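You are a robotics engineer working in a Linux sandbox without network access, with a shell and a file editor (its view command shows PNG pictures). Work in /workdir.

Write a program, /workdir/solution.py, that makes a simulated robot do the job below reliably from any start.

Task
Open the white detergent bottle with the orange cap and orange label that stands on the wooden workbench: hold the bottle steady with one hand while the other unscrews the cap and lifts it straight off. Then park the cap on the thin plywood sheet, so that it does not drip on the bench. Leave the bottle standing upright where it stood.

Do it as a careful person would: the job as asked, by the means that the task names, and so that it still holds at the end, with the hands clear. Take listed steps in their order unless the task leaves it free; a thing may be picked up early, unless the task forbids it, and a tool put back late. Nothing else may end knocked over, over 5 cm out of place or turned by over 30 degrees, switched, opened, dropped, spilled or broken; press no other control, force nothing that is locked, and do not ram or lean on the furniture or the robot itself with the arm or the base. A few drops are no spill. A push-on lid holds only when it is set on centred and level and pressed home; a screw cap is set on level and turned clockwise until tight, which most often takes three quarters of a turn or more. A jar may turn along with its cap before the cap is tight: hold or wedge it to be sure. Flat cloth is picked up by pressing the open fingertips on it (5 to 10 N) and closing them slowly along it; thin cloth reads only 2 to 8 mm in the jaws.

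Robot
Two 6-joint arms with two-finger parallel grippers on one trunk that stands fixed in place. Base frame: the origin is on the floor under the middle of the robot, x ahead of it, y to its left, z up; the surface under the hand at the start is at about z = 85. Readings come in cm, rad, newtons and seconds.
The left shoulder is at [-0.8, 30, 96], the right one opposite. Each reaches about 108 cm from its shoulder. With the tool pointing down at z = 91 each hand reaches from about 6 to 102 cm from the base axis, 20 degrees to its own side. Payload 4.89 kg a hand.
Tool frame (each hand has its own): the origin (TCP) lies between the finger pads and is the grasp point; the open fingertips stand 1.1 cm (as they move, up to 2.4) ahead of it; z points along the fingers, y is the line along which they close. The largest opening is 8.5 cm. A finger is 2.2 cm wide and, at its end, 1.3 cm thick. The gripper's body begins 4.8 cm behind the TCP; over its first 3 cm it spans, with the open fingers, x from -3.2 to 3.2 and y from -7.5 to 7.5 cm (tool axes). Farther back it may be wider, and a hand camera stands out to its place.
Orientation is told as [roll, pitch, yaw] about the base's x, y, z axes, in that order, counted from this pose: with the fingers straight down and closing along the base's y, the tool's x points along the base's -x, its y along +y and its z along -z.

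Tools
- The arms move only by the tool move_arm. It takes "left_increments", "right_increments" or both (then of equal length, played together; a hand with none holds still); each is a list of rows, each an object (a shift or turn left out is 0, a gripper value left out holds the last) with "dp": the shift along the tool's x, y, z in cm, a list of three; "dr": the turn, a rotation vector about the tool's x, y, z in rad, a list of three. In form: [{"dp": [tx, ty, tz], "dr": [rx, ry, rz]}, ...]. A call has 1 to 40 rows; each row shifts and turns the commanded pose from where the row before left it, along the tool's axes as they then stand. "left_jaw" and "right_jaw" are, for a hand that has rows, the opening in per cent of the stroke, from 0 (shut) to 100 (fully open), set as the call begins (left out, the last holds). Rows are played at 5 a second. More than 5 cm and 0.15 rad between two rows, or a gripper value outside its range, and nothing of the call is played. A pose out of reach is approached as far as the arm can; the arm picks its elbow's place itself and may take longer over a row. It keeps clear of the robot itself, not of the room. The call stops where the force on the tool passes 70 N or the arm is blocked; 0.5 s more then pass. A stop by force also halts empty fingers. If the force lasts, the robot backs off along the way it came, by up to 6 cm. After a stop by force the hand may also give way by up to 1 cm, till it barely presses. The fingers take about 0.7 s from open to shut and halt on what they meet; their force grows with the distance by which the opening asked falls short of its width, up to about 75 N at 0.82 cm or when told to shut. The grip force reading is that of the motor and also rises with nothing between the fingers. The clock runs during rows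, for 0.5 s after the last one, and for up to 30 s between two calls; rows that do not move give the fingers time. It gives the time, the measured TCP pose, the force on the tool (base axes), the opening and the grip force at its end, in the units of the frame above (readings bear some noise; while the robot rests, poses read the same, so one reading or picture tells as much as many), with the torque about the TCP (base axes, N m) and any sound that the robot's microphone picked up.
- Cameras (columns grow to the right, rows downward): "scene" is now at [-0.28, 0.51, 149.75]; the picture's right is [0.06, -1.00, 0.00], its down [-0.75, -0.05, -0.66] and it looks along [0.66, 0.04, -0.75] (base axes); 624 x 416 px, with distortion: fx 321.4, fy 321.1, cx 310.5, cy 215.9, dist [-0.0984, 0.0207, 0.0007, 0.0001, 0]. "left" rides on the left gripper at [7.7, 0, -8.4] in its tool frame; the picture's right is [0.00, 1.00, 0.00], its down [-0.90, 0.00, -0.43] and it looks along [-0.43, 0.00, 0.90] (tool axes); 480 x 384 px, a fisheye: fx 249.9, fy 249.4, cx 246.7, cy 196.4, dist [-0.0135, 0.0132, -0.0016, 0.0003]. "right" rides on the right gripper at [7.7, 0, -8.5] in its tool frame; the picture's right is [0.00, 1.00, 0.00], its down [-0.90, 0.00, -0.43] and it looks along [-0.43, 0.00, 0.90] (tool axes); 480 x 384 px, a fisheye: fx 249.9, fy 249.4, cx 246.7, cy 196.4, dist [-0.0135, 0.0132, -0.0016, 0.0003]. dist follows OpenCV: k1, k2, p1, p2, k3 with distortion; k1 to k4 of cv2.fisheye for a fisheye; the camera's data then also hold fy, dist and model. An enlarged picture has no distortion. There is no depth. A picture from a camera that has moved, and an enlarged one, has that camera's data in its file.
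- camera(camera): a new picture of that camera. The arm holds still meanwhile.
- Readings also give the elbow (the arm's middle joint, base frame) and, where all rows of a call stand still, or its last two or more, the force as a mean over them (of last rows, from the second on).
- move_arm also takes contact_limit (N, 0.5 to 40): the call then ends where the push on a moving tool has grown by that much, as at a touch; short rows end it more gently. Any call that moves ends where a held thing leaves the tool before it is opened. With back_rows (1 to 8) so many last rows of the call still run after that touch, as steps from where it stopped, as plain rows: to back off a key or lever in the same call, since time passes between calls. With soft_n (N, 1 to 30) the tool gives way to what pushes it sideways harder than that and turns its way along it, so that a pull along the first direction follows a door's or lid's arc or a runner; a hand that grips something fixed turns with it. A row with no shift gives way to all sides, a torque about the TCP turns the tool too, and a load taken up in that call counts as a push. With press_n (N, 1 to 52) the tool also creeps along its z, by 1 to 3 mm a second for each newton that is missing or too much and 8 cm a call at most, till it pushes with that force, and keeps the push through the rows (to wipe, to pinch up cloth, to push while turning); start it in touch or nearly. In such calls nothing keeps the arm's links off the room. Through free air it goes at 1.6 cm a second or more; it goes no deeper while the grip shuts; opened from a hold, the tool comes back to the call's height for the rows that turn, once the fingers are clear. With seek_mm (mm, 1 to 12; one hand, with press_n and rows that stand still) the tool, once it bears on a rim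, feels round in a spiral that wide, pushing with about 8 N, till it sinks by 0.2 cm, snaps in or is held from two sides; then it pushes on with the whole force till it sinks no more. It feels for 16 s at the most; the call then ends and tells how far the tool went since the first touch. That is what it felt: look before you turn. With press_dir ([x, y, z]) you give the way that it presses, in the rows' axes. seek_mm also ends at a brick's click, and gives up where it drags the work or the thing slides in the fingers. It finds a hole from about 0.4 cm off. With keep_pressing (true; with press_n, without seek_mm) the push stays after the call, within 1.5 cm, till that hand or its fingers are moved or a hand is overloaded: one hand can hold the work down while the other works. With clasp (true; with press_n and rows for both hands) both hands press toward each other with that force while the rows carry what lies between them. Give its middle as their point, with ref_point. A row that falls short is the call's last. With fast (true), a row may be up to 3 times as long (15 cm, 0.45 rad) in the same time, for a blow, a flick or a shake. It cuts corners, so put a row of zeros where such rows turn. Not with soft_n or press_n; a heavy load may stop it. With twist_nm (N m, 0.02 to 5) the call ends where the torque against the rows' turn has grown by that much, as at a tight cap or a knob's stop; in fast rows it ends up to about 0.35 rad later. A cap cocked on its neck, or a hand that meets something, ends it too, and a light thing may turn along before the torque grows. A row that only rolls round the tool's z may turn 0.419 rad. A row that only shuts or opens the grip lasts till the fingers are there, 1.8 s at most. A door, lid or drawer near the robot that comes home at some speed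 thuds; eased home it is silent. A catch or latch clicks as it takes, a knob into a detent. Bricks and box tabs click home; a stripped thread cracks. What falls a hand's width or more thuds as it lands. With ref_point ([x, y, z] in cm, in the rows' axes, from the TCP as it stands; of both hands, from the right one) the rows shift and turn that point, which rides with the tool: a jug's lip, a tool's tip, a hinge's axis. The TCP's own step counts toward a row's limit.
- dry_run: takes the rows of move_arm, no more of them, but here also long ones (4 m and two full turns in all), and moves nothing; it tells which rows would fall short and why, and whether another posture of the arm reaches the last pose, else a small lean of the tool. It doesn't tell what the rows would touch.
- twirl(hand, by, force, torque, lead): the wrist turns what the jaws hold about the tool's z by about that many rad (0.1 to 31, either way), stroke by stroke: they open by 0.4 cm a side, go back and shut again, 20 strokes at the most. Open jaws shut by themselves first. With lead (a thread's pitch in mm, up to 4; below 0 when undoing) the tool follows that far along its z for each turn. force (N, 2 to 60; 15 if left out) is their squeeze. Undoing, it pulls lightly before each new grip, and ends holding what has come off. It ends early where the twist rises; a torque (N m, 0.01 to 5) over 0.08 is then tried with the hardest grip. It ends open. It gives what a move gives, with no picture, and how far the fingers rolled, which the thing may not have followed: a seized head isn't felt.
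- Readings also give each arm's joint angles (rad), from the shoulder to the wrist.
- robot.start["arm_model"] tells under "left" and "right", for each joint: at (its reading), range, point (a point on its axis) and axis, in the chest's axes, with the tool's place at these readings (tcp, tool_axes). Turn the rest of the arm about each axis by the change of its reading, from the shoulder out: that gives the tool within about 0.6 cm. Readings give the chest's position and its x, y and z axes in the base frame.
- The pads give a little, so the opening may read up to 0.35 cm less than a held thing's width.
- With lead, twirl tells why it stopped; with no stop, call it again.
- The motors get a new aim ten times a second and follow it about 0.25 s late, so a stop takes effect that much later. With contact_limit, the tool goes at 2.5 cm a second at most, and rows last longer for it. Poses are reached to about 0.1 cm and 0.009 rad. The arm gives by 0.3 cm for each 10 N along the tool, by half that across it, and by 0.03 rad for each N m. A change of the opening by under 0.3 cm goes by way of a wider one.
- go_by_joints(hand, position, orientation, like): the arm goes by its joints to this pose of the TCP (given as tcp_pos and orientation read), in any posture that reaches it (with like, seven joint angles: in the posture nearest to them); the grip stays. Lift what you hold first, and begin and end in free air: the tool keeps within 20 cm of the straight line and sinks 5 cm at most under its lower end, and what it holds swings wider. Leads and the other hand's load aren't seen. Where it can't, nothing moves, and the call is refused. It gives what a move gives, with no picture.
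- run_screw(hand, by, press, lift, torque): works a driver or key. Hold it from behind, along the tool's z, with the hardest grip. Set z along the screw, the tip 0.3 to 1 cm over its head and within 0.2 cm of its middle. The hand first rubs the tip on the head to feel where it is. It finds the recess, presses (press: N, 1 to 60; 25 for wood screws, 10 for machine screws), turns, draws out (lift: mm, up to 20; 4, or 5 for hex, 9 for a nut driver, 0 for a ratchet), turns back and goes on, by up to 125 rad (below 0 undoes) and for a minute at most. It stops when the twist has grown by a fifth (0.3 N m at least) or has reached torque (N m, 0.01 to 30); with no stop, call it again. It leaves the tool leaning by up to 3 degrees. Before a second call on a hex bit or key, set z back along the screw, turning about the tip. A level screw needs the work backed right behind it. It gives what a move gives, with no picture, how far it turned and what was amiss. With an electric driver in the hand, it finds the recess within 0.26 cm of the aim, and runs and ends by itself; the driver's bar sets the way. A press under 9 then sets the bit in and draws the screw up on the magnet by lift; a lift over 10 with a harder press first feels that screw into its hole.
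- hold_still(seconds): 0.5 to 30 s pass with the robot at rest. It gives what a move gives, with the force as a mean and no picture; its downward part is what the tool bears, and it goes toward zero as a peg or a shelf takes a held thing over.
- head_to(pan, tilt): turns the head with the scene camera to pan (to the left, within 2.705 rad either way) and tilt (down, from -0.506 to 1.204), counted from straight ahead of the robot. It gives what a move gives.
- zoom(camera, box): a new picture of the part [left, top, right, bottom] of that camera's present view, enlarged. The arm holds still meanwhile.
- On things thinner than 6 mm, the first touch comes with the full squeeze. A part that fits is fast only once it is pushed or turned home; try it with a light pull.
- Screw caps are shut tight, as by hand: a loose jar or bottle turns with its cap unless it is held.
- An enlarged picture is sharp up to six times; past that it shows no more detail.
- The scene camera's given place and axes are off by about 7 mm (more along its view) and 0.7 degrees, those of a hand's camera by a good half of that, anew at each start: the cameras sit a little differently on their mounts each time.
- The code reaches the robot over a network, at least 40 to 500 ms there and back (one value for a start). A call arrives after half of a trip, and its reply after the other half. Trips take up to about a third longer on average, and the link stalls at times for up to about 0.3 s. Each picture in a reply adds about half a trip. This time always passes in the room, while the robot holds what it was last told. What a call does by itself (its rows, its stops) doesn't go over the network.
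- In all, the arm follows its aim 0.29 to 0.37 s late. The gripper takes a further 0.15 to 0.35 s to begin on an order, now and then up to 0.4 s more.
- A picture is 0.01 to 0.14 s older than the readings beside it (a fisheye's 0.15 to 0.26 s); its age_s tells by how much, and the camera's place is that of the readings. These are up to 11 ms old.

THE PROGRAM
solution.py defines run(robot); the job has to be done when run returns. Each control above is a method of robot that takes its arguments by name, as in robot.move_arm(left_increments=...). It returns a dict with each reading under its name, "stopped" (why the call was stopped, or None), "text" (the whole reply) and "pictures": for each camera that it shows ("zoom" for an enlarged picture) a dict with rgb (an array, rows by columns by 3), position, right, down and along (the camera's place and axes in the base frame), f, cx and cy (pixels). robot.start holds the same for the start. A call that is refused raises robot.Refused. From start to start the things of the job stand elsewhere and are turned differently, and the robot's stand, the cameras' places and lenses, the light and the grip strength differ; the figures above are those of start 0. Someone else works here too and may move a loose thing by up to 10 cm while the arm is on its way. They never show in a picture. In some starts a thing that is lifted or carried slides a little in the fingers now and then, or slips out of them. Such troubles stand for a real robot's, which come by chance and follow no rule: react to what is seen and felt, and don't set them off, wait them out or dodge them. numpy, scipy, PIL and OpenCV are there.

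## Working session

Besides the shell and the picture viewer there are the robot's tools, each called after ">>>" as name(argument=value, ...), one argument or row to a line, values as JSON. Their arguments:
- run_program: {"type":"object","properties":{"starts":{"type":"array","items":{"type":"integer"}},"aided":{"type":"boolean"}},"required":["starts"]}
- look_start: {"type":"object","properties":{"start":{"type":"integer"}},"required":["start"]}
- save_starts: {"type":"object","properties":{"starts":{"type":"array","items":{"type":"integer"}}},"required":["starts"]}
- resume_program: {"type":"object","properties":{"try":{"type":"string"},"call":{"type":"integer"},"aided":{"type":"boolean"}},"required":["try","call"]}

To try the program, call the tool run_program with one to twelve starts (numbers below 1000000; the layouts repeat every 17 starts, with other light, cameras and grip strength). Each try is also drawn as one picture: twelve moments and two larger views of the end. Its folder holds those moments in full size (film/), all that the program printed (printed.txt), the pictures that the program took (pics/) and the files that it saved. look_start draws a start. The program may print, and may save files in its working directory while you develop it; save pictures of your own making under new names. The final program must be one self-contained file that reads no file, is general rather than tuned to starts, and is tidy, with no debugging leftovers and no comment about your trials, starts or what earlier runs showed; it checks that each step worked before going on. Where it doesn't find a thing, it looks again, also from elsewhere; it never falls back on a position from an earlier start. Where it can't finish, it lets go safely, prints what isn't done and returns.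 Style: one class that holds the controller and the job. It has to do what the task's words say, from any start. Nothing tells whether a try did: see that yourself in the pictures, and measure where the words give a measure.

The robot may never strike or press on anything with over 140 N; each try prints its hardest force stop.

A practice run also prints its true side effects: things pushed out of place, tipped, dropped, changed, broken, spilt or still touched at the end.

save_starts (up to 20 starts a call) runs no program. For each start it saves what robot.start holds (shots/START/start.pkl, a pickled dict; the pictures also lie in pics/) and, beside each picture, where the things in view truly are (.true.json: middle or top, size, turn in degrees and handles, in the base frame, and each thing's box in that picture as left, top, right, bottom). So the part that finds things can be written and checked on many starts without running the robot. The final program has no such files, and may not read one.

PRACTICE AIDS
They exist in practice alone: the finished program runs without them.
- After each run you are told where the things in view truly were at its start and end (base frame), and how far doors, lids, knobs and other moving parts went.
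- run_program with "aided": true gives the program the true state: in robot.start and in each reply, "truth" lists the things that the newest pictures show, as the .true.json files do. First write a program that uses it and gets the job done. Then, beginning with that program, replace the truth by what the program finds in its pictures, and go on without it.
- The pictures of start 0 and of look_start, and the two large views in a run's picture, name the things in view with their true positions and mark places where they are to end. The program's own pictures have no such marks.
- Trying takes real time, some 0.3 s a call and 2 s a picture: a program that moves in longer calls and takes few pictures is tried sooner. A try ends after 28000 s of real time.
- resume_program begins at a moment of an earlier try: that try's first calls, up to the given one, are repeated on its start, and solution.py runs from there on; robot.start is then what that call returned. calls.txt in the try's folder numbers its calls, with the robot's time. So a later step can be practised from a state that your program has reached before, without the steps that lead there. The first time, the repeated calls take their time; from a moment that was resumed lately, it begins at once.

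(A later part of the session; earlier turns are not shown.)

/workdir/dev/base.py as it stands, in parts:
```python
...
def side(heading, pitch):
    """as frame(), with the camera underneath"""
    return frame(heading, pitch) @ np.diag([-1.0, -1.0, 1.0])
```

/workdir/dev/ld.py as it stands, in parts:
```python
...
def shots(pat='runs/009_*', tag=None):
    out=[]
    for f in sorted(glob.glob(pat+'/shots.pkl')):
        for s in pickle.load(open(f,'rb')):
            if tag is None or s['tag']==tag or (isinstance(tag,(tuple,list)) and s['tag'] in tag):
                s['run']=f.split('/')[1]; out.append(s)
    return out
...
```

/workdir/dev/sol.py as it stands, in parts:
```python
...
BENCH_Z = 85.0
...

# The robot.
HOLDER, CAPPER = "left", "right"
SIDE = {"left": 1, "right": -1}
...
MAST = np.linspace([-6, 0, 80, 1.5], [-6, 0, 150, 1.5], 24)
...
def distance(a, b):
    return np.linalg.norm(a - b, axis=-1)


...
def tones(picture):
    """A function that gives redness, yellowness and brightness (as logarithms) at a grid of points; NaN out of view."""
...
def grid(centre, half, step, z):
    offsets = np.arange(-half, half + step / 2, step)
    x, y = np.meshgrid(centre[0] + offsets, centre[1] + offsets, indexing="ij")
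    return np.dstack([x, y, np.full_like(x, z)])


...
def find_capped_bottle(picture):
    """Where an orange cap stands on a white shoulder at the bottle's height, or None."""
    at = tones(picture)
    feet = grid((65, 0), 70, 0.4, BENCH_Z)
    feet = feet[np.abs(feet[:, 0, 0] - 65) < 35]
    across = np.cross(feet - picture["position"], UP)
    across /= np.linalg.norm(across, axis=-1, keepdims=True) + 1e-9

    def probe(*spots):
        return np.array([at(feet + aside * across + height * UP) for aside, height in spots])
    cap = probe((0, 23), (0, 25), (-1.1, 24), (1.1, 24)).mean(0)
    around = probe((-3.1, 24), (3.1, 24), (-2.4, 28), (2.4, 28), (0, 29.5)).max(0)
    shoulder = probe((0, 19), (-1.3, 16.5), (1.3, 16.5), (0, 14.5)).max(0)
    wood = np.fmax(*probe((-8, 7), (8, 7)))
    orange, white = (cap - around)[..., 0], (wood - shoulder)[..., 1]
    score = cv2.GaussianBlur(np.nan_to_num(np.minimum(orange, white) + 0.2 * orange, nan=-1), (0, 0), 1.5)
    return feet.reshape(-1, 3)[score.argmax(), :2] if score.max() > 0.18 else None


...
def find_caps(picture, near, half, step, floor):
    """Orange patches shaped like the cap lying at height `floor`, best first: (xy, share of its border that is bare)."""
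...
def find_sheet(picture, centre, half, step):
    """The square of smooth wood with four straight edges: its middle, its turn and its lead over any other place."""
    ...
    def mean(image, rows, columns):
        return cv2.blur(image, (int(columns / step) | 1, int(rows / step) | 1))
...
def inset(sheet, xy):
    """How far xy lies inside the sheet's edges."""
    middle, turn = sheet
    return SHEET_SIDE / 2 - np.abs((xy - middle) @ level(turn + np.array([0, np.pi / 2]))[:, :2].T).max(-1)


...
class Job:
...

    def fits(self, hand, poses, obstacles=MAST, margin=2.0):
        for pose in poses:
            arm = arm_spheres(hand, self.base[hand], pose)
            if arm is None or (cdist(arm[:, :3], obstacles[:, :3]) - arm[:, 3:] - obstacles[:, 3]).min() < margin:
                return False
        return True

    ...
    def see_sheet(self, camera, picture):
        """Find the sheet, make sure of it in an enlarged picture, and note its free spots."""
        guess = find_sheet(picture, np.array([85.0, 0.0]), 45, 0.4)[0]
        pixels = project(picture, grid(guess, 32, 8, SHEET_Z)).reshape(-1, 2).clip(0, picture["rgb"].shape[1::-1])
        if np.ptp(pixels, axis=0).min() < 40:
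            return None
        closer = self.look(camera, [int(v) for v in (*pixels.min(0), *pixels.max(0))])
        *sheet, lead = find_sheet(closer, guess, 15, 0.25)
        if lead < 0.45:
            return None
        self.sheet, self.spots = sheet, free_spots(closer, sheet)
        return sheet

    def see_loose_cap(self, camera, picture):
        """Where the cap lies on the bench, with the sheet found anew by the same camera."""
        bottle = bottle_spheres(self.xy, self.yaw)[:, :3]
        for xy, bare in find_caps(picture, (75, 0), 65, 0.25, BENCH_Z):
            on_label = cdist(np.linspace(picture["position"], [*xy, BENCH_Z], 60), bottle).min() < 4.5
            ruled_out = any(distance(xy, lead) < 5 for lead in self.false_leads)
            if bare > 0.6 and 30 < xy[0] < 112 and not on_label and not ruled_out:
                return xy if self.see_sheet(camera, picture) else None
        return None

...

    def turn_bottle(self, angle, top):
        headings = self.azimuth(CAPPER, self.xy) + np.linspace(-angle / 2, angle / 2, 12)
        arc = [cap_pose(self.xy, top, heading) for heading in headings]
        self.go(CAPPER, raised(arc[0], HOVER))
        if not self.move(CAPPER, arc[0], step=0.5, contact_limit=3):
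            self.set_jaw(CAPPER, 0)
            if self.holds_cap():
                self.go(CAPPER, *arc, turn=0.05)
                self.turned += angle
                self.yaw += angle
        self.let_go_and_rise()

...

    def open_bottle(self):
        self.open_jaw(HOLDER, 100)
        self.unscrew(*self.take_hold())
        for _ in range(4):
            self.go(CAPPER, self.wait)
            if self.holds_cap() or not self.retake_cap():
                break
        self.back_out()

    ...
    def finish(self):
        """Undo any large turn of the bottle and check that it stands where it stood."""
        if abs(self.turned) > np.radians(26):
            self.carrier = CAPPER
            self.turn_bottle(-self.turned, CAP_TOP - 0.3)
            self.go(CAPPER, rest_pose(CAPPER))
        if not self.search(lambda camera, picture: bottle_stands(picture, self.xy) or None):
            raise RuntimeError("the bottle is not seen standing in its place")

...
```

>>> run_program(
  starts=[0,1,2,5,7,11,13,14],
  aided=true,
)

```text
start 0: the program ran to its end; ended at 287 s after 117 calls; force stops 0; side effects: none; picture: runs/023_start0/film.png
truly, at the start (base frame, cm): detergent bottle middle [59.9, -26.6, 97.4], turned -65.0 degrees; lid middle [59.9, -26.6, 108.9], turned -65.0 degrees; plywood sheet middle [91.3, 20.7, 85.1], turned -74.0 degrees
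truly, at the end (base frame, cm): detergent bottle middle [59.9, -26.3, 97.4], turned -64.0 degrees; lid middle [83.8, 15.7, 86.5], turned 39.0 degrees; plywood sheet middle [91.3, 20.7, 85.1], turned -74.0 degrees
truly, parts that move: claw finger slides from 0 (shut) to 17 (open) mm: 0 at the start, 0 to 0 on the way, 0 at the end; wrist link turns from -90 (shut) to 90 (open) degrees: 0 at the start, 0 to 0 on the way, 0 at the end; forearm link turns from -75 (shut) to 105 (open) degrees: -0 at the start, -0 to -0 on the way, -0 at the end; upper arm link turns from -90 (shut) to 90 (open) degrees: -0 at the start, -0 to -0 on the way, -0 at the end; arm power switch slides from 0 (shut) to 14 (open) mm: 0 at the start, 0 to 0 on the way, 0 at the end; curl key slides from 0 (shut) to 2 (open) mm: -0 at the start, -0 to -0 on the way, -0 at the end; home key slides from 0 (shut) to 2 (open) mm: -0 at the start, -0 to -0 on the way, -0 at the end; grip key slides from 0 (shut) to 2 (open) mm: -0 at the start, -0 to -0 on the way, -0 at the end
The cap slipped out of the fingers.
Done: the cap lies on the sheet and the open bottle stands in its place.

start 1: the program ran to its end; ended at 263 s after 107 calls; force stops 0; side effects: none; picture: runs/023_start1/film.png
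truly, at the start (base frame, cm): detergent bottle middle [62.5, -22.2, 97.4], turned 131.0 degrees; lid middle [62.5, -22.2, 108.9], turned 131.0 degrees; plywood sheet middle [91.3, 10.6, 85.1], turned -74.0 degrees
truly, at the end (base frame, cm): detergent bottle middle [62.4, -21.9, 97.4], turned 131.0 degrees; lid middle [83.3, 15.0, 86.5], turned 58.0 degrees; plywood sheet middle [91.3, 10.6, 85.1], turned -74.0 degrees
truly, parts that move: wire cutters handle turns from 0 (shut) to 22 (open) degrees: -0 at the start, -0 to -0 on the way, -0 at the end
Done: the cap lies on the sheet and the open bottle stands in its place.

start 2: the program ran to its end; ended at 267 s after 101 calls; force stops 0; side effects: none; picture: runs/023_start2/film.png
truly, at the start (base frame, cm): detergent bottle middle [72.0, -27.9, 97.4], turned -175.0 degrees; lid middle [72.0, -27.9, 108.9], turned -175.0 degrees; plywood sheet middle [96.3, 10.6, 85.1], turned -74.0 degrees
truly, at the end (base frame, cm): detergent bottle middle [71.8, -27.8, 97.4], turned -175.0 degrees; lid middle [91.3, 2.7, 86.5], turned -1.0 degrees; plywood sheet middle [96.3, 10.6, 85.1], turned -74.0 degrees
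truly, parts that move: claw finger slides from 0 (shut) to 17 (open) mm: 0 at the start, 0 to 0 on the way, 0 at the end; wrist link turns from -90 (shut) to 90 (open) degrees: 0 at the start, 0 to 0 on the way, 0 at the end; forearm link turns from -75 (shut) to 105 (open) degrees: -0 at the start, -0 to -0 on the way, -0 at the end; upper arm link turns from -90 (shut) to 90 (open) degrees: -0 at the start, -0 to -0 on the way, -0 at the end
Done: the cap lies on the sheet and the open bottle stands in its place.

start 5: the program ran to its end; ended at 226 s after 94 calls; force stops 0; side effects: none; picture: runs/023_start5/film.png
truly, at the start (base frame, cm): detergent bottle middle [51.1, -11.2, 97.4], turned -46.0 degrees; lid middle [51.1, -11.2, 108.9], turned -46.0 degrees; plywood sheet middle [91.3, 10.6, 85.1], turned -74.0 degrees
truly, at the end (base frame, cm): detergent bottle middle [51.1, -11.1, 97.4], turned -32.0 degrees; lid middle [88.5, 8.0, 86.5], turned -154.0 degrees; plywood sheet middle [91.3, 10.6, 85.1], turned -74.0 degrees
truly, parts that move: wire cutters handle turns from 0 (shut) to 22 (open) degrees: -0 at the start, -0 to -0 on the way, -0 at the end
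Done: the cap lies on the sheet and the open bottle stands in its place.

start 7: the program ran to its end; ended at 246 s after 101 calls; force stops 0; side effects: none; picture: runs/023_start7/film.png
truly, at the start (base frame, cm): detergent bottle middle [64.9, -32.4, 97.4], turned 90.0 degrees; lid middle [64.9, -32.4, 108.9], turned 90.0 degrees; plywood sheet middle [91.3, 15.7, 85.1], turned -74.0 degrees
truly, at the end (base frame, cm): detergent bottle middle [64.8, -32.1, 97.4], turned 92.0 degrees; lid middle [89.3, 8.5, 86.5], turned 34.0 degrees; plywood sheet middle [91.3, 15.7, 85.1], turned -74.0 degrees
truly, parts that move: arm power switch slides from 0 (shut) to 14 (open) mm: 0 at the start, 0 to 0 on the way, 0 at the end; claw finger slides from 0 (shut) to 17 (open) mm: 0 at the start, 0 to 0 on the way, 0 at the end; wrist link turns from -90 (shut) to 90 (open) degrees: 0 at the start, 0 to 0 on the way, 0 at the end; forearm link turns from -75 (shut) to 105 (open) degrees: -0 at the start, -0 to -0 on the way, -0 at the end; upper arm link turns from -90 (shut) to 90 (open) degrees: -0 at the start, -0 to -0 on the way, -0 at the end; arm turntable turns from -135 (shut) to 135 (open) degrees: -0 at the start, -0 to -0 on the way, -0 at the end; turn dial turns from -70 (shut) to 70 (open) degrees: 0 at the start, 0 to 0 on the way, 0 at the end; curl key slides from 0 (shut) to 2 (open) mm: -0 at the start, -0 to -0 on the way, -0 at the end
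Done: the cap lies on the sheet and the open bottle stands in its place.

start 11: the program ran to its end; ended at 267 s after 103 calls; force stops 0; side effects: none; picture: runs/023_start11/film.png
truly, at the start (base frame, cm): detergent bottle middle [55.3, -5.0, 97.4], turned 166.0 degrees; lid middle [55.3, -5.0, 108.9], turned 166.0 degrees; plywood sheet middle [96.3, 10.7, 85.1], turned -74.0 degrees
truly, at the end (base frame, cm): detergent bottle middle [55.3, -4.8, 97.4], turned 167.0 degrees; lid middle [90.7, 5.9, 86.5], turned 80.0 degrees; plywood sheet middle [96.3, 10.7, 85.1], turned -74.0 degrees
truly, parts that move: wire cutters handle turns from 0 (shut) to 22 (open) degrees: -0 at the start, -0 to -0 on the way, -0 at the end
Done: the cap lies on the sheet and the open bottle stands in its place.

start 13: the program ran to its end; ended at 263 s after 99 calls; force stops 0; side effects: none; picture: runs/023_start13/film.png
truly, at the start (base frame, cm): detergent bottle middle [74.5, -32.7, 97.4], turned -81.0 degrees; lid middle [74.5, -32.7, 108.9], turned -81.0 degrees; plywood sheet middle [96.3, 15.6, 85.1], turned -74.0 degrees
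truly, at the end (base frame, cm): detergent bottle middle [74.6, -32.9, 97.4], turned -81.0 degrees; lid middle [90.6, 5.4, 86.5], turned -125.0 degrees; plywood sheet middle [96.3, 15.6, 85.1], turned -74.0 degrees
truly, parts that move: claw finger slides from 0 (shut) to 17 (open) mm: 0 at the start, 0 to 0 on the way, 0 at the end; wrist link turns from -90 (shut) to 90 (open) degrees: 0 at the start, 0 to 0 on the way, 0 at the end; forearm link turns from -75 (shut) to 105 (open) degrees: -0 at the start, -0 to -0 on the way, -0 at the end; arm power switch slides from 0 (shut) to 14 (open) mm: 0 at the start, 0 to 0 on the way, 0 at the end; upper arm link turns from -90 (shut) to 90 (open) degrees: -0 at the start, -0 to -0 on the way, -0 at the end; curl key slides from 0 (shut) to 2 (open) mm: -0 at the start, -0 to -0 on the way, -0 at the end; arm turntable turns from -135 (shut) to 135 (open) degrees: -0 at the start, -0 to -0 on the way, -0 at the end; turn dial turns from -70 (shut) to 70 (open) degrees: 0 at the start, 0 to 0 on the way, 0 at the end
Done: the cap lies on the sheet and the open bottle stands in its place.

start 14: the program ran to its end; ended at 285 s after 113 calls; force stops 0; side effects: none; picture: runs/023_start14/film.png
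truly, at the start (base frame, cm): detergent bottle middle [51.9, -46.1, 97.4], turned 161.0 degrees; lid middle [51.9, -46.1, 108.9], turned 161.0 degrees; plywood sheet middle [91.3, 10.6, 85.1], turned -74.0 degrees
truly, at the end (base frame, cm): detergent bottle middle [51.6, -46.2, 97.4], turned 145.0 degrees; lid middle [89.0, 5.4, 86.5], turned 4.0 degrees; plywood sheet middle [91.3, 10.6, 85.1], turned -74.0 degrees
truly, parts that move: claw finger slides from 0 (shut) to 17 (open) mm: 0 at the start, 0 to 0 on the way, 0 at the end; arm power switch slides from 0 (shut) to 14 (open) mm: 0 at the start, 0 to 0 on the way, 0 at the end; wrist link turns from -90 (shut) to 90 (open) degrees: 0 at the start, 0 to 0 on the way, 0 at the end; curl key slides from 0 (shut) to 2 (open) mm: -0 at the start, -0 to -0 on the way, -0 at the end; home key slides from 0 (shut) to 2 (open) mm: -0 at the start, -0 to -0 on the way, -0 at the end; grip key slides from 0 (shut) to 2 (open) mm: -0 at the start, -0 to -0 on the way, -0 at the end; turn dial turns from -70 (shut) to 70 (open) degrees: 0 at the start, 0 to 0 on the way, 0 at the end; forearm link turns from -75 (shut) to 105 (open) degrees: -0 at the start, -0 to -0 on the way, -0 at the end
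The cap slipped out of the fingers.
Done: the cap lies on the sheet and the open bottle stands in its place.
```

```bash
cd /workdir && sed -i 's/if abs(self.turned) > np.radians(26):/if abs(self.turned) > np.radians(20):/' dev/sol.py && cat dev/sol.py dev/logwrap.py > solution.py && python -c "import solution"
```

```text
(no output)
```

>>> run_program(
  starts=[33,34,35,36,37,38,39,40,41,42,43,44],
)

```text
start 33: the program ran to its end; ended at 201 s after 78 calls; force stops 0; side effects: none; picture: runs/024_start33/film.png
truly, at the start (base frame, cm): detergent bottle middle [49.7, -27.1, 97.4], turned -173.0 degrees; lid middle [49.7, -27.1, 108.9], turned -173.0 degrees; plywood sheet middle [91.3, 15.7, 85.1], turned -74.0 degrees
truly, at the end (base frame, cm): detergent bottle middle [49.7, -27.2, 97.4], turned -174.0 degrees; lid middle [82.6, 15.8, 86.5], turned 98.0 degrees; plywood sheet middle [91.3, 15.7, 85.1], turned -74.0 degrees
truly, parts that move: wire cutters handle turns from 0 (shut) to 22 (open) degrees: -0 at the start, -0 to -0 on the way, -0 at the end
Done: the cap lies on the sheet and the open bottle stands in its place.

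start 34: the program ran to its end; ended at 233 s after 93 calls; force stops 0; side effects: none; picture: runs/024_start34/film.png
truly, at the start (base frame, cm): detergent bottle middle [59.9, -26.6, 97.4], turned -65.0 degrees; lid middle [59.9, -26.6, 108.9], turned -65.0 degrees; plywood sheet middle [91.3, 20.7, 85.1], turned -74.0 degrees
truly, at the end (base frame, cm): detergent bottle middle [59.9, -26.6, 97.4], turned -64.0 degrees; lid middle [82.6, 17.3, 86.5], turned 99.0 degrees; plywood sheet middle [91.3, 20.7, 85.1], turned -74.0 degrees
truly, parts that move: claw finger slides from 0 (shut) to 17 (open) mm: 0 at the start, 0 to 0 on the way, 0 at the end; wrist link turns from -90 (shut) to 90 (open) degrees: 0 at the start, 0 to 0 on the way, 0 at the end; forearm link turns from -75 (shut) to 105 (open) degrees: -0 at the start, -0 to -0 on the way, -0 at the end; upper arm link turns from -90 (shut) to 90 (open) degrees: -0 at the start, -0 to -0 on the way, -0 at the end; arm power switch slides from 0 (shut) to 14 (open) mm: 0 at the start, 0 to 0 on the way, 0 at the end; curl key slides from 0 (shut) to 2 (open) mm: -0 at the start, -0 to -0 on the way, -0 at the end; home key slides from 0 (shut) to 2 (open) mm: -0 at the start, -0 to -0 on the way, -0 at the end; turn dial turns from -70 (shut) to 70 (open) degrees: 0 at the start, 0 to 0 on the way, 0 at the end
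The cap slipped out of the fingers.
Done: the cap lies on the sheet and the open bottle stands in its place.

start 35: the program ran to its end; ended at 190 s after 76 calls; force stops 0; side effects: none; picture: runs/024_start35/film.png
truly, at the start (base frame, cm): detergent bottle middle [62.5, -22.2, 97.4], turned 131.0 degrees; lid middle [62.5, -22.2, 108.9], turned 131.0 degrees; plywood sheet middle [91.3, 10.6, 85.1], turned -74.0 degrees
truly, at the end (base frame, cm): detergent bottle middle [62.4, -22.3, 97.4], turned 131.0 degrees; lid middle [84.4, 12.3, 86.5], turned -14.0 degrees; plywood sheet middle [91.3, 10.6, 85.1], turned -74.0 degrees
truly, parts that move: wire cutters handle turns from 0 (shut) to 22 (open) degrees: -0 at the start, -0 to -0 on the way, -0 at the end
Done: the cap lies on the sheet and the open bottle stands in its place.

start 36: the program ran to its end; ended at 191 s after 80 calls; force stops 0; side effects: none; picture: runs/024_start36/film.png
truly, at the start (base frame, cm): detergent bottle middle [72.0, -27.9, 97.4], turned -175.0 degrees; lid middle [72.0, -27.9, 108.9], turned -175.0 degrees; plywood sheet middle [96.3, 10.6, 85.1], turned -74.0 degrees
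truly, at the end (base frame, cm): detergent bottle middle [72.1, -27.9, 97.4], turned -175.0 degrees; lid middle [90.2, 5.6, 86.5], turned 67.0 degrees; plywood sheet middle [96.3, 10.6, 85.1], turned -74.0 degrees
truly, parts that move: claw finger slides from 0 (shut) to 17 (open) mm: 0 at the start, 0 to 0 on the way, 0 at the end; wrist link turns from -90 (shut) to 90 (open) degrees: 0 at the start, 0 to 0 on the way, 0 at the end; forearm link turns from -75 (shut) to 105 (open) degrees: -0 at the start, -0 to -0 on the way, -0 at the end; upper arm link turns from -90 (shut) to 90 (open) degrees: -0 at the start, -0 to -0 on the way, -0 at the end; wire cutters handle turns from 0 (shut) to 22 (open) degrees: -0 at the start, -0 to -0 on the way, -0 at the end
Done: the cap lies on the sheet and the open bottle stands in its place.

start 37: the program ran to its end; ended at 187 s after 78 calls; force stops 0; side effects: none; picture: runs/024_start37/film.png
truly, at the start (base frame, cm): detergent bottle middle [64.3, -30.2, 97.4], turned 157.0 degrees; lid middle [64.3, -30.2, 108.9], turned 157.0 degrees; plywood sheet middle [86.3, 20.7, 85.1], turned -74.0 degrees
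truly, at the end (base frame, cm): detergent bottle middle [64.4, -30.3, 97.4], turned 157.0 degrees; lid middle [83.3, 13.7, 86.5], turned 61.0 degrees; plywood sheet middle [86.3, 20.7, 85.1], turned -74.0 degrees
truly, parts that move: claw finger slides from 0 (shut) to 17 (open) mm: 0 at the start, 0 to 0 on the way, 0 at the end; wrist link turns from -90 (shut) to 90 (open) degrees: 0 at the start, 0 to 0 on the way, 0 at the end; forearm link turns from -75 (shut) to 105 (open) degrees: -0 at the start, -0 to -0 on the way, -0 at the end; upper arm link turns from -90 (shut) to 90 (open) degrees: -0 at the start, -0 to -0 on the way, -0 at the end; arm power switch slides from 0 (shut) to 14 (open) mm: 0 at the start, 0 to 0 on the way, 0 at the end; curl key slides from 0 (shut) to 2 (open) mm: -0 at the start, -0 to -0 on the way, -0 at the end; home key slides from 0 (shut) to 2 (open) mm: -0 at the start, -0 to -0 on the way, -0 at the end; arm turntable turns from -135 (shut) to 135 (open) degrees: -0 at the start, -0 to -0 on the way, -0 at the end
Done: the cap lies on the sheet and the open bottle stands in its place.

start 38: the program ran to its end; ended at 212 s after 76 calls; force stops 0; side effects: none; picture: runs/024_start38/film.png
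truly, at the start (base frame, cm): detergent bottle middle [74.9, -29.4, 97.4], turned 131.0 degrees; lid middle [74.9, -29.4, 108.9], turned 131.0 degrees; plywood sheet middle [96.3, 15.6, 85.1], turned -74.0 degrees
truly, at the end (base frame, cm): detergent bottle middle [74.9, -29.6, 97.4], turned 130.0 degrees; lid middle [90.6, 6.8, 86.5], turned 31.0 degrees; plywood sheet middle [96.3, 15.6, 85.1], turned -74.0 degrees
truly, parts that move: arm power switch slides from 0 (shut) to 14 (open) mm: 0 at the start, 0 to 0 on the way, 0 at the end; claw finger slides from 0 (shut) to 17 (open) mm: 0 at the start, 0 to 0 on the way, 0 at the end; wrist link turns from -90 (shut) to 90 (open) degrees: 0 at the start, 0 to 0 on the way, 0 at the end; forearm link turns from -75 (shut) to 105 (open) degrees: -0 at the start, -0 to -0 on the way, -0 at the end; upper arm link turns from -90 (shut) to 90 (open) degrees: -0 at the start, -0 to -0 on the way, -0 at the end; arm turntable turns from -135 (shut) to 135 (open) degrees: -0 at the start, -0 to -0 on the way, -0 at the end; turn dial turns from -70 (shut) to 70 (open) degrees: 0 at the start, 0 to 0 on the way, 0 at the end
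Done: the cap lies on the sheet and the open bottle stands in its place.

start 39: the program ran to its end; ended at 188 s after 76 calls; force stops 0; side effects: none; picture: runs/024_start39/film.png
truly, at the start (base frame, cm): detergent bottle middle [51.1, -11.2, 97.4], turned -46.0 degrees; lid middle [51.1, -11.2, 108.9], turned -46.0 degrees; plywood sheet middle [91.3, 10.6, 85.1], turned -74.0 degrees
truly, at the end (base frame, cm): detergent bottle middle [51.1, -11.2, 97.4], turned -46.0 degrees; lid middle [86.9, 6.1, 86.5], turned -169.0 degrees; plywood sheet middle [91.3, 10.6, 85.1], turned -74.0 degrees
truly, parts that move: wire cutters handle turns from 0 (shut) to 22 (open) degrees: -0 at the start, -0 to -0 on the way, -0 at the end
Done: the cap lies on the sheet and the open bottle stands in its place.

start 40: the program ran to its end; ended at 207 s after 82 calls; force stops 0; side effects: none; picture: runs/024_start40/film.png
truly, at the start (base frame, cm): detergent bottle middle [50.1, -30.1, 97.4], turned -156.0 degrees; lid middle [50.1, -30.1, 108.9], turned -156.0 degrees; plywood sheet middle [86.3, 10.7, 85.1], turned -74.0 degrees
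truly, at the end (base frame, cm): detergent bottle middle [50.1, -30.2, 97.4], turned -156.0 degrees; lid middle [84.1, 5.4, 86.5], turned 80.0 degrees; plywood sheet middle [86.3, 10.7, 85.1], turned -74.0 degrees
truly, parts that move: arm power switch slides from 0 (shut) to 14 (open) mm: 0 at the start, 0 to 0 on the way, 0 at the end; wire cutters handle turns from 0 (shut) to 22 (open) degrees: -0 at the start, -0 to -0 on the way, -0 at the end
Done: the cap lies on the sheet and the open bottle stands in its place.

start 41: the program ran to its end; ended at 210 s after 82 calls; force stops 0; side effects: none; picture: runs/024_start41/film.png
truly, at the start (base frame, cm): detergent bottle middle [64.9, -32.4, 97.4], turned 90.0 degrees; lid middle [64.9, -32.4, 108.9], turned 90.0 degrees; plywood sheet middle [91.3, 15.7, 85.1], turned -74.0 degrees
truly, at the end (base frame, cm): detergent bottle middle [64.9, -32.4, 97.4], turned 90.0 degrees; lid middle [88.0, 7.5, 86.5], turned -18.0 degrees; plywood sheet middle [91.3, 15.7, 85.1], turned -74.0 degrees
truly, parts that move: arm power switch slides from 0 (shut) to 14 (open) mm: 0 at the start, 0 to 0 on the way, 0 at the end; claw finger slides from 0 (shut) to 17 (open) mm: 0 at the start, 0 to 0 on the way, 0 at the end; wrist link turns from -90 (shut) to 90 (open) degrees: 0 at the start, 0 to 0 on the way, 0 at the end; forearm link turns from -75 (shut) to 105 (open) degrees: -0 at the start, -0 to -0 on the way, -0 at the end; upper arm link turns from -90 (shut) to 90 (open) degrees: -0 at the start, -0 to -0 on the way, -0 at the end; curl key slides from 0 (shut) to 2 (open) mm: -0 at the start, -0 to -0 on the way, -0 at the end; arm turntable turns from -135 (shut) to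 135 (open) degrees: -0 at the start, -0 to -0 on the way, -0 at the end; turn dial turns from -70 (shut) to 70 (open) degrees: 0 at the start, 0 to 0 on the way, 0 at the end
Done: the cap lies on the sheet and the open bottle stands in its place.

start 42: the program ran to its end; ended at 192 s after 78 calls; force stops 0; side effects: none; picture: runs/024_start42/film.png
truly, at the start (base frame, cm): detergent bottle middle [57.0, -22.0, 97.4], turned 146.0 degrees; lid middle [57.0, -22.0, 108.9], turned 146.0 degrees; plywood sheet middle [96.3, 10.6, 85.1], turned -74.0 degrees
truly, at the end (base frame, cm): detergent bottle middle [57.0, -22.0, 97.4], turned 146.0 degrees; lid middle [91.1, 0.9, 86.5], turned 86.0 degrees; plywood sheet middle [96.3, 10.6, 85.1], turned -74.0 degrees
Done: the cap lies on the sheet and the open bottle stands in its place.

start 43: the program ran to its end; ended at 212 s after 84 calls; force stops 0; side effects: none; picture: runs/024_start43/film.png
truly, at the start (base frame, cm): detergent bottle middle [54.2, -18.0, 97.4], turned 22.0 degrees; lid middle [54.2, -18.0, 108.9], turned 22.0 degrees; plywood sheet middle [91.3, 15.6, 85.1], turned -74.0 degrees
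truly, at the end (base frame, cm): detergent bottle middle [54.2, -18.0, 97.4], turned 21.0 degrees; lid middle [84.1, 4.4, 86.5], turned -40.0 degrees; plywood sheet middle [91.3, 15.6, 85.1], turned -74.0 degrees
Done: the cap lies on the sheet and the open bottle stands in its place.

start 44: the program ran to its end; ended at 256 s after 93 calls; force stops 0; side effects: none; picture: runs/024_start44/film.png
truly, at the start (base frame, cm): detergent bottle middle [60.2, -29.5, 97.4], turned 115.0 degrees; lid middle [60.2, -29.5, 108.9], turned 115.0 degrees; plywood sheet middle [91.3, 20.7, 85.1], turned -74.0 degrees
truly, at the end (base frame, cm): detergent bottle middle [60.2, -29.6, 97.4], turned 115.0 degrees; lid middle [90.6, 15.8, 86.5], turned 30.0 degrees; plywood sheet middle [91.3, 20.7, 85.1], turned -74.0 degrees
truly, parts that move: claw finger slides from 0 (shut) to 17 (open) mm: 0 at the start, 0 to 0 on the way, 0 at the end; wrist link turns from -90 (shut) to 90 (open) degrees: 0 at the start, 0 to 0 on the way, 0 at the end; forearm link turns from -75 (shut) to 105 (open) degrees: -0 at the start, -0 to -0 on the way, -0 at the end; arm power switch slides from 0 (shut) to 14 (open) mm: 0 at the start, 0 to 0 on the way, 0 at the end; upper arm link turns from -90 (shut) to 90 (open) degrees: -0 at the start, -0 to -0 on the way, -0 at the end; turn dial turns from -70 (shut) to 70 (open) degrees: 0 at the start, 0 to 0 on the way, 0 at the end; curl key slides from 0 (shut) to 2 (open) mm: -0 at the start, -0 to -0 on the way, -0 at the end; home key slides from 0 (shut) to 2 (open) mm: -0 at the start, -0 to -0 on the way, -0 at the end
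The cap slipped out of the fingers.
Done: the cap lies on the sheet and the open bottle stands in its place.
```

```bash
cd /workdir/dev && cat > t13.py <<'EOF'
import glob, re, json, pickle, sys
import sol
from sol import *
T = {}
for n in range(17):
    t = {x['name']: x for x in json.load(open(f'shots/{n}/pics/000_scene.true.json'))['things']}
    T[n] = t
for d in sorted(sum((glob.glob(f'../runs/{p}_*') for p in sys.argv[1:]), [])):
    n = int(d.split('start')[1]); t = T[n % 17]
    L = open(d + '/log.txt').read()
    leads = [float(x) for x in re.findall(r'^find_sheet.*float32\(([\d.e-]+)\)\)', L, re.M)]
    sheets = [np.array(x.split(','), float) for x in re.findall(r'^SHEET \w+ \[array\(\[([^\]]*)\]', L, re.M)]
    true = np.array(t['plywood sheet']['centre'][:2])
    park = np.array(re.findall(r'^PARK \[([^\]]*)\]', L, re.M)[-1].split(), float)
    S = pickle.load(open(d + '/shots.pkl', 'rb'))
    pics = [s for s in S if s['tag'] == 'search']
    bottle = np.array(t['detergent bottle']['centre'][:2])
    # margin of bottle_stands in the last picture
    at = tones(pics[-1]); wood = np.median(at(grid(bottle, 15, 1, BENCH_Z))[..., 1])
    col = np.array([at(grid(bottle, 4, 0.5, BENCH_Z + h))[..., 1] for h in (15, 17, 19, 21)])
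    caps = find_caps(pics[-2], (75, 0), 65, 0.25, BENCH_Z)
    print(n, 'leads', np.round(leads[1::2], 2), 'sheet err', np.round([distance(s, true) for s in sheets], 1),
          'inset %.1f' % inset((true, np.radians(16)), park[:2]), 'surveys', L.count('SURVEY'), 'closein', L.count('CLOSE IN'),
          'cams', ''.join(p['cam'][0] for p in pics), 'stand %.2f' % (wood - col.max(0).min()), 'caps', [(tuple(xy.round().astype(int).tolist()), round(float(b), 2)) for xy, b in caps],
          'gain %.0f' % pics[0]['rgb'].mean())
EOF
python t13.py 019 024
```

```text
21 leads [0.92 0.81] sheet err [1.2 0.9] inset 8.2 surveys 1 closein 1 cams ssss stand 0.41 caps [((92, 5), 1.0)] gain 95
22 leads [1.  0.9] sheet err [0.7 1. ] inset 12.5 surveys 1 closein 1 cams ssss stand 0.39 caps [((89, 8), 1.0), ((57, -13), 0.39)] gain 100
23 leads [0.85 0.85] sheet err [2.4 2.4] inset 13.5 surveys 1 closein 1 cams ssss stand 0.39 caps [((88, 7), 1.0)] gain 124
24 leads [0.85 0.76] sheet err [2.8 2.9] inset 10.5 surveys 1 closein 1 cams ssss stand 0.35 caps [((92, 9), 1.0)] gain 88
25 leads [0.96 0.91] sheet err [2.3 2.4] inset 7.4 surveys 1 closein 1 cams ssss stand 0.38 caps [((85, 13), 1.0)] gain 97
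26 leads [0.88 0.79] sheet err [1.2 1.2] inset 6.7 surveys 1 closein 1 cams ssss stand 0.37 caps [((88, 4), 1.0)] gain 99
27 leads [0.83 0.82 0.78] sheet err [1.7 1.4 1.6] inset 8.8 surveys 1 closein 1 cams sssss stand 0.37 caps [((89, 11), 1.0)] gain 93
28 leads [0.81 0.7 ] sheet err [2.1 2.1] inset 8.8 surveys 1 closein 1 cams ssss stand 0.45 caps [((96, 0), 1.0)] gain 102
29 leads [0.81 0.7  0.73] sheet err [0.9 0.6 0.7] inset 13.0 surveys 1 closein 1 cams sssss stand 0.45 caps [((82, 18), 1.0)] gain 105
30 leads [0.93 0.8 ] sheet err [0.6 0.7] inset 8.8 surveys 1 closein 1 cams ssss stand 0.38 caps [((92, 7), 1.0)] gain 95
31 leads [1.02 0.92 0.89] sheet err [2.  1.9 2. ] inset 10.4 surveys 1 closein 1 cams sssss stand 0.40 caps [((85, 5), 1.0), ((58, -49), 0.35)] gain 101
32 leads [0.76 0.78 0.66 0.67] sheet err [3.4 3.4 3.4 3.4] inset 13.0 surveys 1 closein 1 cams ssssss stand 0.40 caps [((85, 19), 1.0), ((68, -24), 0.62)] gain 104
33 leads [0.93 1.08] sheet err [0.3 0.8] inset 8.4 surveys 1 closein 1 cams ssss stand 0.37 caps [((83, 16), 1.0)] gain 80
34 leads [1.06 0.98 1.01] sheet err [1.2 1.5 1.3] inset 7.7 surveys 1 closein 1 cams sssss stand 0.40 caps [((82, 17), 1.0), ((64, -30), 0.48)] gain 115
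35 leads [1.09 1.01] sheet err [2.  1.7] inset 10.5 surveys 1 closein 1 cams ssss stand 0.36 caps [((85, 14), 1.0)] gain 110
36 leads [1.02 0.85] sheet err [1.5 1.5] inset 9.7 surveys 1 closein 1 cams ssss stand 0.40 caps [((92, 7), 1.0), ((82, -29), 0.4)] gain 90
37 leads [1.03 0.9 ] sheet err [1.1 1.4] inset 11.0 surveys 1 closein 1 cams ssss stand 0.42 caps [((84, 13), 1.0)] gain 92
38 leads [1.08 1.01] sheet err [2.2 2.4] inset 8.5 surveys 1 closein 1 cams ssss stand 0.38 caps [((89, 6), 1.0)] gain 105
39 leads [0.97 0.87] sheet err [0.8 1.1] inset 11.2 surveys 1 closein 1 cams ssss stand 0.39 caps [((87, 6), 1.0), ((54, -14), 0.44)] gain 98
40 leads [0.84 0.79] sheet err [1.1 1.1] inset 12.6 surveys 1 closein 1 cams ssss stand 0.39 caps [((85, 6), 1.0)] gain 98
41 leads [1.03 0.89] sheet err [2.3 2.3] inset 10.1 surveys 1 closein 1 cams ssss stand 0.38 caps [((88, 6), 1.0)] gain 99
42 leads [0.99 0.88] sheet err [1. 1.] inset 8.1 surveys 1 closein 1 cams ssss stand 0.40 caps [((92, 2), 1.0)] gain 94
43 leads [1.07 0.98] sheet err [1.3 1.3] inset 6.9 surveys 1 closein 1 cams ssss stand 0.36 caps [((83, 4), 1.0)] gain 102
44 leads [0.77 0.83 0.8 ] sheet err [3.3 3.3 3.3] inset 12.5 surveys 1 closein 1 cams sssss stand 0.38 caps [((94, 17), 1.0)] gain 101
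```

```bash
cd /workdir && cp dev/sol.py dev/sol_v4.py && python - <<'EOF'
s = open('dev/sol.py').read()
def sub(a, b):
    global s
    assert s.count(a) == 1, a
    s = s.replace(a, b)
sub('''# The robot.
''', '''# The squares of bench that are searched: middle and half side.
BOTTLE_AREA, SHEET_AREA, CAP_AREA = ((65, 0), 70), ((85, 0), 45), ((75, 0), 65)

# The robot.
''')
sub('''    feet = grid((65, 0), 70, 0.4, BENCH_Z)
    feet = feet[np.abs(feet[:, 0, 0] - 65) < 35]
''', '''    feet = grid(*BOTTLE_AREA, 0.4, BENCH_Z)
    feet = feet[(feet[:, 0, 0] > 30) & (feet[:, 0, 0] < 100)]
''')
sub("find_sheet(picture, np.array([85.0, 0.0]), 45, 0.4)[0]", "find_sheet(picture, *SHEET_AREA, 0.4)[0]")
sub("find_caps(picture, (75, 0), 65, 0.25, BENCH_Z)", "find_caps(picture, *CAP_AREA, 0.25, BENCH_Z)")
sub('''    def turn_bottle(self, angle, top):
''', '''    def turn_bottle(self, angle, top):
        """Turn the standing bottle by its top end."""
''')
sub('''    def open_bottle(self):
''', '''    def open_bottle(self):
        """Hold the bottle, take the cap off, and let go of the bottle again."""
''')
sub('''    def fits(self, hand, poses, obstacles=MAST, margin=2.0):
''', '''    def fits(self, hand, poses, obstacles=MAST, margin=2.0):
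        """Whether the arm reaches all these poses and keeps `margin` from the obstacles."""
''')
open('dev/sol.py', 'w').write(s)
EOF
python -m pyflakes dev/sol.py 2>&1 | head; awk 'length>125' dev/sol.py | head; cp dev/sol.py solution.py; python -c "import solution"; grep -n -i -E "open\(|pickle|truth|start [0-9]|trial|debug" solution.py; sed -n '/# -- holding the bottle/,$p' solution.py
```

```text
python3.13: No module named pyflakes
        """Ways to hold the bottle, roomiest first: (way in, where the cap hand waits, first and last heading of a stroke)."""
646:                trial = self.robot.dry_run(**{HOLDER + "_increments": self.rows(HOLDER, way)})
647:                if not any("fall short" in key for key in trial):
    # -- holding the bottle

    def take_hold(self):
        """Grip the bottle's body. Returns the first and last heading of the cap hand's stroke."""
        for _ in range(6):
            self.go(CAPPER, rest_pose(CAPPER))
            xy = self.search(lambda camera, picture: find_capped_bottle(picture))
            if xy is None:
                raise RuntimeError("the bottle was not found")
            if not self.survey(xy):
                continue
            self.open_jaw(CAPPER, CAP_OPENING)
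            for way, self.wait, stroke in self.plans(self.yaw):
                self.go(CAPPER, self.wait)
                trial = self.robot.dry_run(**{HOLDER + "_increments": self.rows(HOLDER, way)})
                if not any("fall short" in key for key in trial):
                    if self.close_in(way):
                        return stroke
                    self.back_out()
                    break
            else:
                self.turn_within_reach()
        raise RuntimeError("the bottle could not be held")

    def close_in(self, way):
        """Follow `way` in short legs while the other hand's camera checks that the bottle stays put, then grip."""
        floor = CAP_TOP - CAP_HEIGHT
        first = self.cap_below(self.xy, floor)
        if first is None or distance(first, self.xy) > 1.0:
            return False
        self.trail = [rest_pose(HOLDER)]
        path = between(way, 1.5, 0.1)
        for leg in [way[:1]] + [path[k:k + 5] for k in range(0, len(path), 5)]:
            if self.move(HOLDER, *leg, **({"contact_limit": 3} if leg[-1][2] < CAP_TOP + 5 else {})):
                return False
            self.trail += leg
            seen = self.cap_below(self.xy, floor)
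            if seen is None or distance(seen, first) > 0.5:
                return False
        self.set_jaw(HOLDER, 0)
        seen = self.cap_below(self.xy, floor)
        if not self.holds_bottle() or seen is None or distance(seen, first) > 1.2:
            return False
        self.xy = self.xy + seen - first
        return True

    def back_out(self):
        """With the bottle down on the bench, open the holding hand and take it back the way it came."""
        if self.trail:
            self.go(CAPPER, self.wait)
            if self.holds_bottle() and self.pose(HOLDER)[2] > HOLD_Z + 0.3:
                self.move(HOLDER, self.trail[-1], step=0.2, contact_limit=5)
            self.open_jaw(HOLDER, 100)
            self.go(HOLDER, *self.trail[::-1])
            self.trail = []

    def turn_within_reach(self):
        """Turn the closed bottle where it stands, until the holding hand can get at its narrow side."""
        for angle in np.radians([15, -15, 25, -25, 40, -40, 55, -55, 70, -70, 90]):
            if next(self.plans(self.yaw + angle, margins=[2.5]), None):
                self.turn_bottle(angle, CAP_TOP)
                return
        raise RuntimeError("the bottle is out of the holding hand's reach")

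    def turn_bottle(self, angle, top):
        """Turn the standing bottle by its top end."""
        headings = self.azimuth(CAPPER, self.xy) + np.linspace(-angle / 2, angle / 2, 12)
        arc = [cap_pose(self.xy, top, heading) for heading in headings]
        self.go(CAPPER, raised(arc[0], HOVER))
        if not self.move(CAPPER, arc[0], step=0.5, contact_limit=3):
            self.set_jaw(CAPPER, 0)
            if self.holds_cap():
                self.go(CAPPER, *arc, turn=0.05)
                self.turned += angle
                self.yaw += angle
        self.let_go_and_rise()

    # -- the cap

    def let_go_and_rise(self):
        self.open_jaw(self.carrier, CAP_OPENING)
        pose = self.pose(self.carrier)
        self.move(self.carrier, raised(pose, np.clip(CAP_TOP + HOVER - pose[2], 0, HOVER)), step=1)

    def lift_off(self):
        """Lift the cap straight off, at first in short steps that end if it pulls back. Returns whether it came off."""
        turned = self.pose(CAPPER)
        for _ in range(3):
            before = self.pose(CAPPER)
            self.go(CAPPER, raised(before, 0.7), step=0.2)
            self.call("hold_still", seconds=0.5)
            if not self.holds_cap():
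                return False
            if self.now[CAPPER + "_force"][2] < -3.5:
                self.go(CAPPER, before, step=0.5)
                return False
        self.go(CAPPER, raised(turned, CAP_TOP + HOVER - turned[2]), step=0.5)
        return True

    def unscrew(self, first, last):
        """Turn the cap stroke by stroke, rising with the thread, until it comes off."""
        top = CAP_TOP
        self.go(CAPPER, cap_pose(self.xy, top + HOVER, first))
        self.go(CAPPER, cap_pose(self.xy, top, first), step=0.5, contact_limit=5)
        for _ in range(int(6 * np.pi / (last - first))):
            arc = [cap_pose(self.xy, top + THREAD_LEAD * a, first + a) for a in np.arange(0, last - first + 0.01, 0.1)]
            self.go(CAPPER, arc[0])
            self.set_jaw(CAPPER, 0)
            if not (self.holds_cap() and self.holds_bottle()):
                raise RuntimeError("a hand has lost its grip")
            if not self.move(CAPPER, *arc[1:6], turn=0.04, twist_nm=MOST_TWIST):
                self.move(CAPPER, *arc[6:], twist_nm=MOST_TWIST)
            if self.lift_off():
                self.cap_off = True
                return
            angle = self.pose(CAPPER)[3] - first
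            top = min(top + THREAD_LEAD * angle, CAP_TOP + 0.5)
            self.open_jaw(CAPPER, CAP_OPENING)
            self.go(CAPPER, *arc[max(0, round(angle / 0.1))::-1])
        raise RuntimeError("the cap does not come off")

    def retake_cap(self):
        """Lift the cap off again if it has slipped back on to the neck. Returns whether it lay there."""
        self.carrier = CAPPER
        self.let_go_and_rise()
        self.go(CAPPER, self.wait)
        xy = self.cap_below(self.xy, CAP_TOP - CAP_HEIGHT)
        if xy is None or distance(xy, self.xy) > 3:
            return False
        print("The cap has slipped back on to the neck.")
        self.open_jaw(CAPPER, 90)
        self.move(CAPPER, cap_pose(self.xy, CAP_TOP + 0.6, self.wait[3]), step=0.5, contact_limit=3)
        self.set_jaw(CAPPER, 0)
        if not self.lift_off():
            self.let_go_and_rise()
        return True

    def open_bottle(self):
        """Hold the bottle, take the cap off, and let go of the bottle again."""
        self.open_jaw(HOLDER, 100)
        self.unscrew(*self.take_hold())
        for _ in range(4):
            self.go(CAPPER, self.wait)
            if self.holds_cap() or not self.retake_cap():
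                break
        self.back_out()

    def set_cap_down(self):
        """Carry the cap low over the bench and lower it until it touches the sheet. Returns whether it got there."""
        grip = self.parking_pose()
        reason = self.move(self.carrier, *self.route(raised(grip, 2.5), low=True), step=1.6)
        if not reason:
            self.move(self.carrier, raised(grip, -1.2), step=0.25, contact_limit=3)
        if not self.holds_cap():
            print("The cap slipped out of the fingers.")
            return False
        if reason or self.pose(self.carrier)[2] > grip[2] + 2:
            raise RuntimeError("the cap could not be brought down to the sheet")
        return True

    def fetch_cap(self, xy):
        """Hover over the fallen cap with the hand that gets at it, centre on it and take it."""
        for _ in range(5):
            hand = self.fetching_hand(xy)
            if hand is None:
                raise RuntimeError("the cap has fallen out of reach")
            if hand != self.carrier:
                self.withdraw()
                self.carrier = hand
            grip = self.grip_at(hand, xy)
            self.go(hand, *self.route(raised(grip, HOVER)), step=1.6)
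            seen = self.cap_below(xy, SHEET_Z)
            if seen is None:
                self.false_leads.append(xy)
                return
            if distance(seen, xy) < 0.8:
                grip[:2] += seen - xy
                self.open_jaw(hand, 90)
                self.move(hand, grip, step=0.5, contact_limit=3)
                self.set_jaw(hand, 0)
                self.move(hand, raised(self.pose(hand), 2.5), step=0.5)
                return
            xy = seen

    def withdraw(self):
        """Open the carrying hand and take it to rest."""
        self.let_go_and_rise()
        rest = rest_pose(self.carrier)
        self.go(self.carrier, *([rest] if self.xy is None else self.route(rest)))

    def park_cap(self):
        """Set the cap on the sheet and look; if it has fallen or lies elsewhere, fetch it and set it down again."""
        for tries_left in range(10, -1, -1):
            placed = self.holds_cap() and self.set_cap_down()
            self.withdraw()
            xy = self.search(self.see_loose_cap)
            if xy is None:
                if self.retake_cap():
                    continue
                raise RuntimeError("the cap is nowhere to be seen")
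            self.cap_parked = inset(self.sheet, xy) > CAP_RADIUS + 1
            if self.cap_parked and (placed or not tries_left or self.fetching_hand(xy) is None):
                return
            self.fetch_cap(xy)
        raise RuntimeError("the cap does not stay on the sheet")

    # -- the whole

    def finish(self):
        """Undo any large turn of the bottle and check that it stands where it stood."""
        if abs(self.turned) > np.radians(20):
            self.carrier = CAPPER
            self.turn_bottle(-self.turned, CAP_TOP - 0.3)
            self.go(CAPPER, rest_pose(CAPPER))
        if not self.search(lambda camera, picture: bottle_stands(picture, self.xy) or None):
            raise RuntimeError("the bottle is not seen standing in its place")

    def let_go_safely(self):
        """Set down a loose cap that is still in the hand, open both hands and take them clear."""
        if self.cap_off and self.holds_cap():
            pose = self.pose(self.carrier)
            self.move(self.carrier, raised(pose, BENCH_Z + 1.5 - pose[2]), step=0.5, contact_limit=3)
        for step in (self.let_go_and_rise, self.back_out, self.withdraw):
            try:
                step()
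            except (RuntimeError, self.robot.Refused) as trouble:
                print(f"While letting go: {trouble}.")

    def run(self):
        try:
            for hand in SIDE:
                pose = self.pose(hand)
                self.go(hand, raised(pose, rest_pose(hand)[2] - pose[2]), rest_pose(hand))
            if self.search(self.see_sheet) is None:
                raise RuntimeError("the plywood sheet was not found")
            self.open_bottle()
            self.park_cap()
            self.finish()
            print("Done: the cap lies on the sheet and the open bottle stands in its place.")
        except (RuntimeError, self.robot.Refused) as trouble:
            self.let_go_safely()
            steps = (("opening the bottle", self.cap_off), ("parking the cap on the sheet", self.cap_parked),
                     ("the last check of the bottle", False))
            print(f"Stopped because {trouble}. Not done: {', '.join(name for name, done in steps if not done)}.")


def run(robot):
    Job(robot).run()
```

```bash
cd /workdir && python - <<'EOF'
s = open('dev/sol.py').read()
s = s.replace("trial = self.robot.dry_run", "report = self.robot.dry_run").replace("for key in trial)", "for key in report)")
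s = s.replace("(way in, where the cap hand waits, first and last heading of a stroke)", "(way in, where the cap hand waits, a stroke's two headings)")
open('dev/sol.py', 'w').write(s)
EOF
cp dev/sol.py solution.py && python -c "import solution" && md5sum solution.py
```

```text
1dd3f89b08cf65d326c8b29e9863c3bc  solution.py
```

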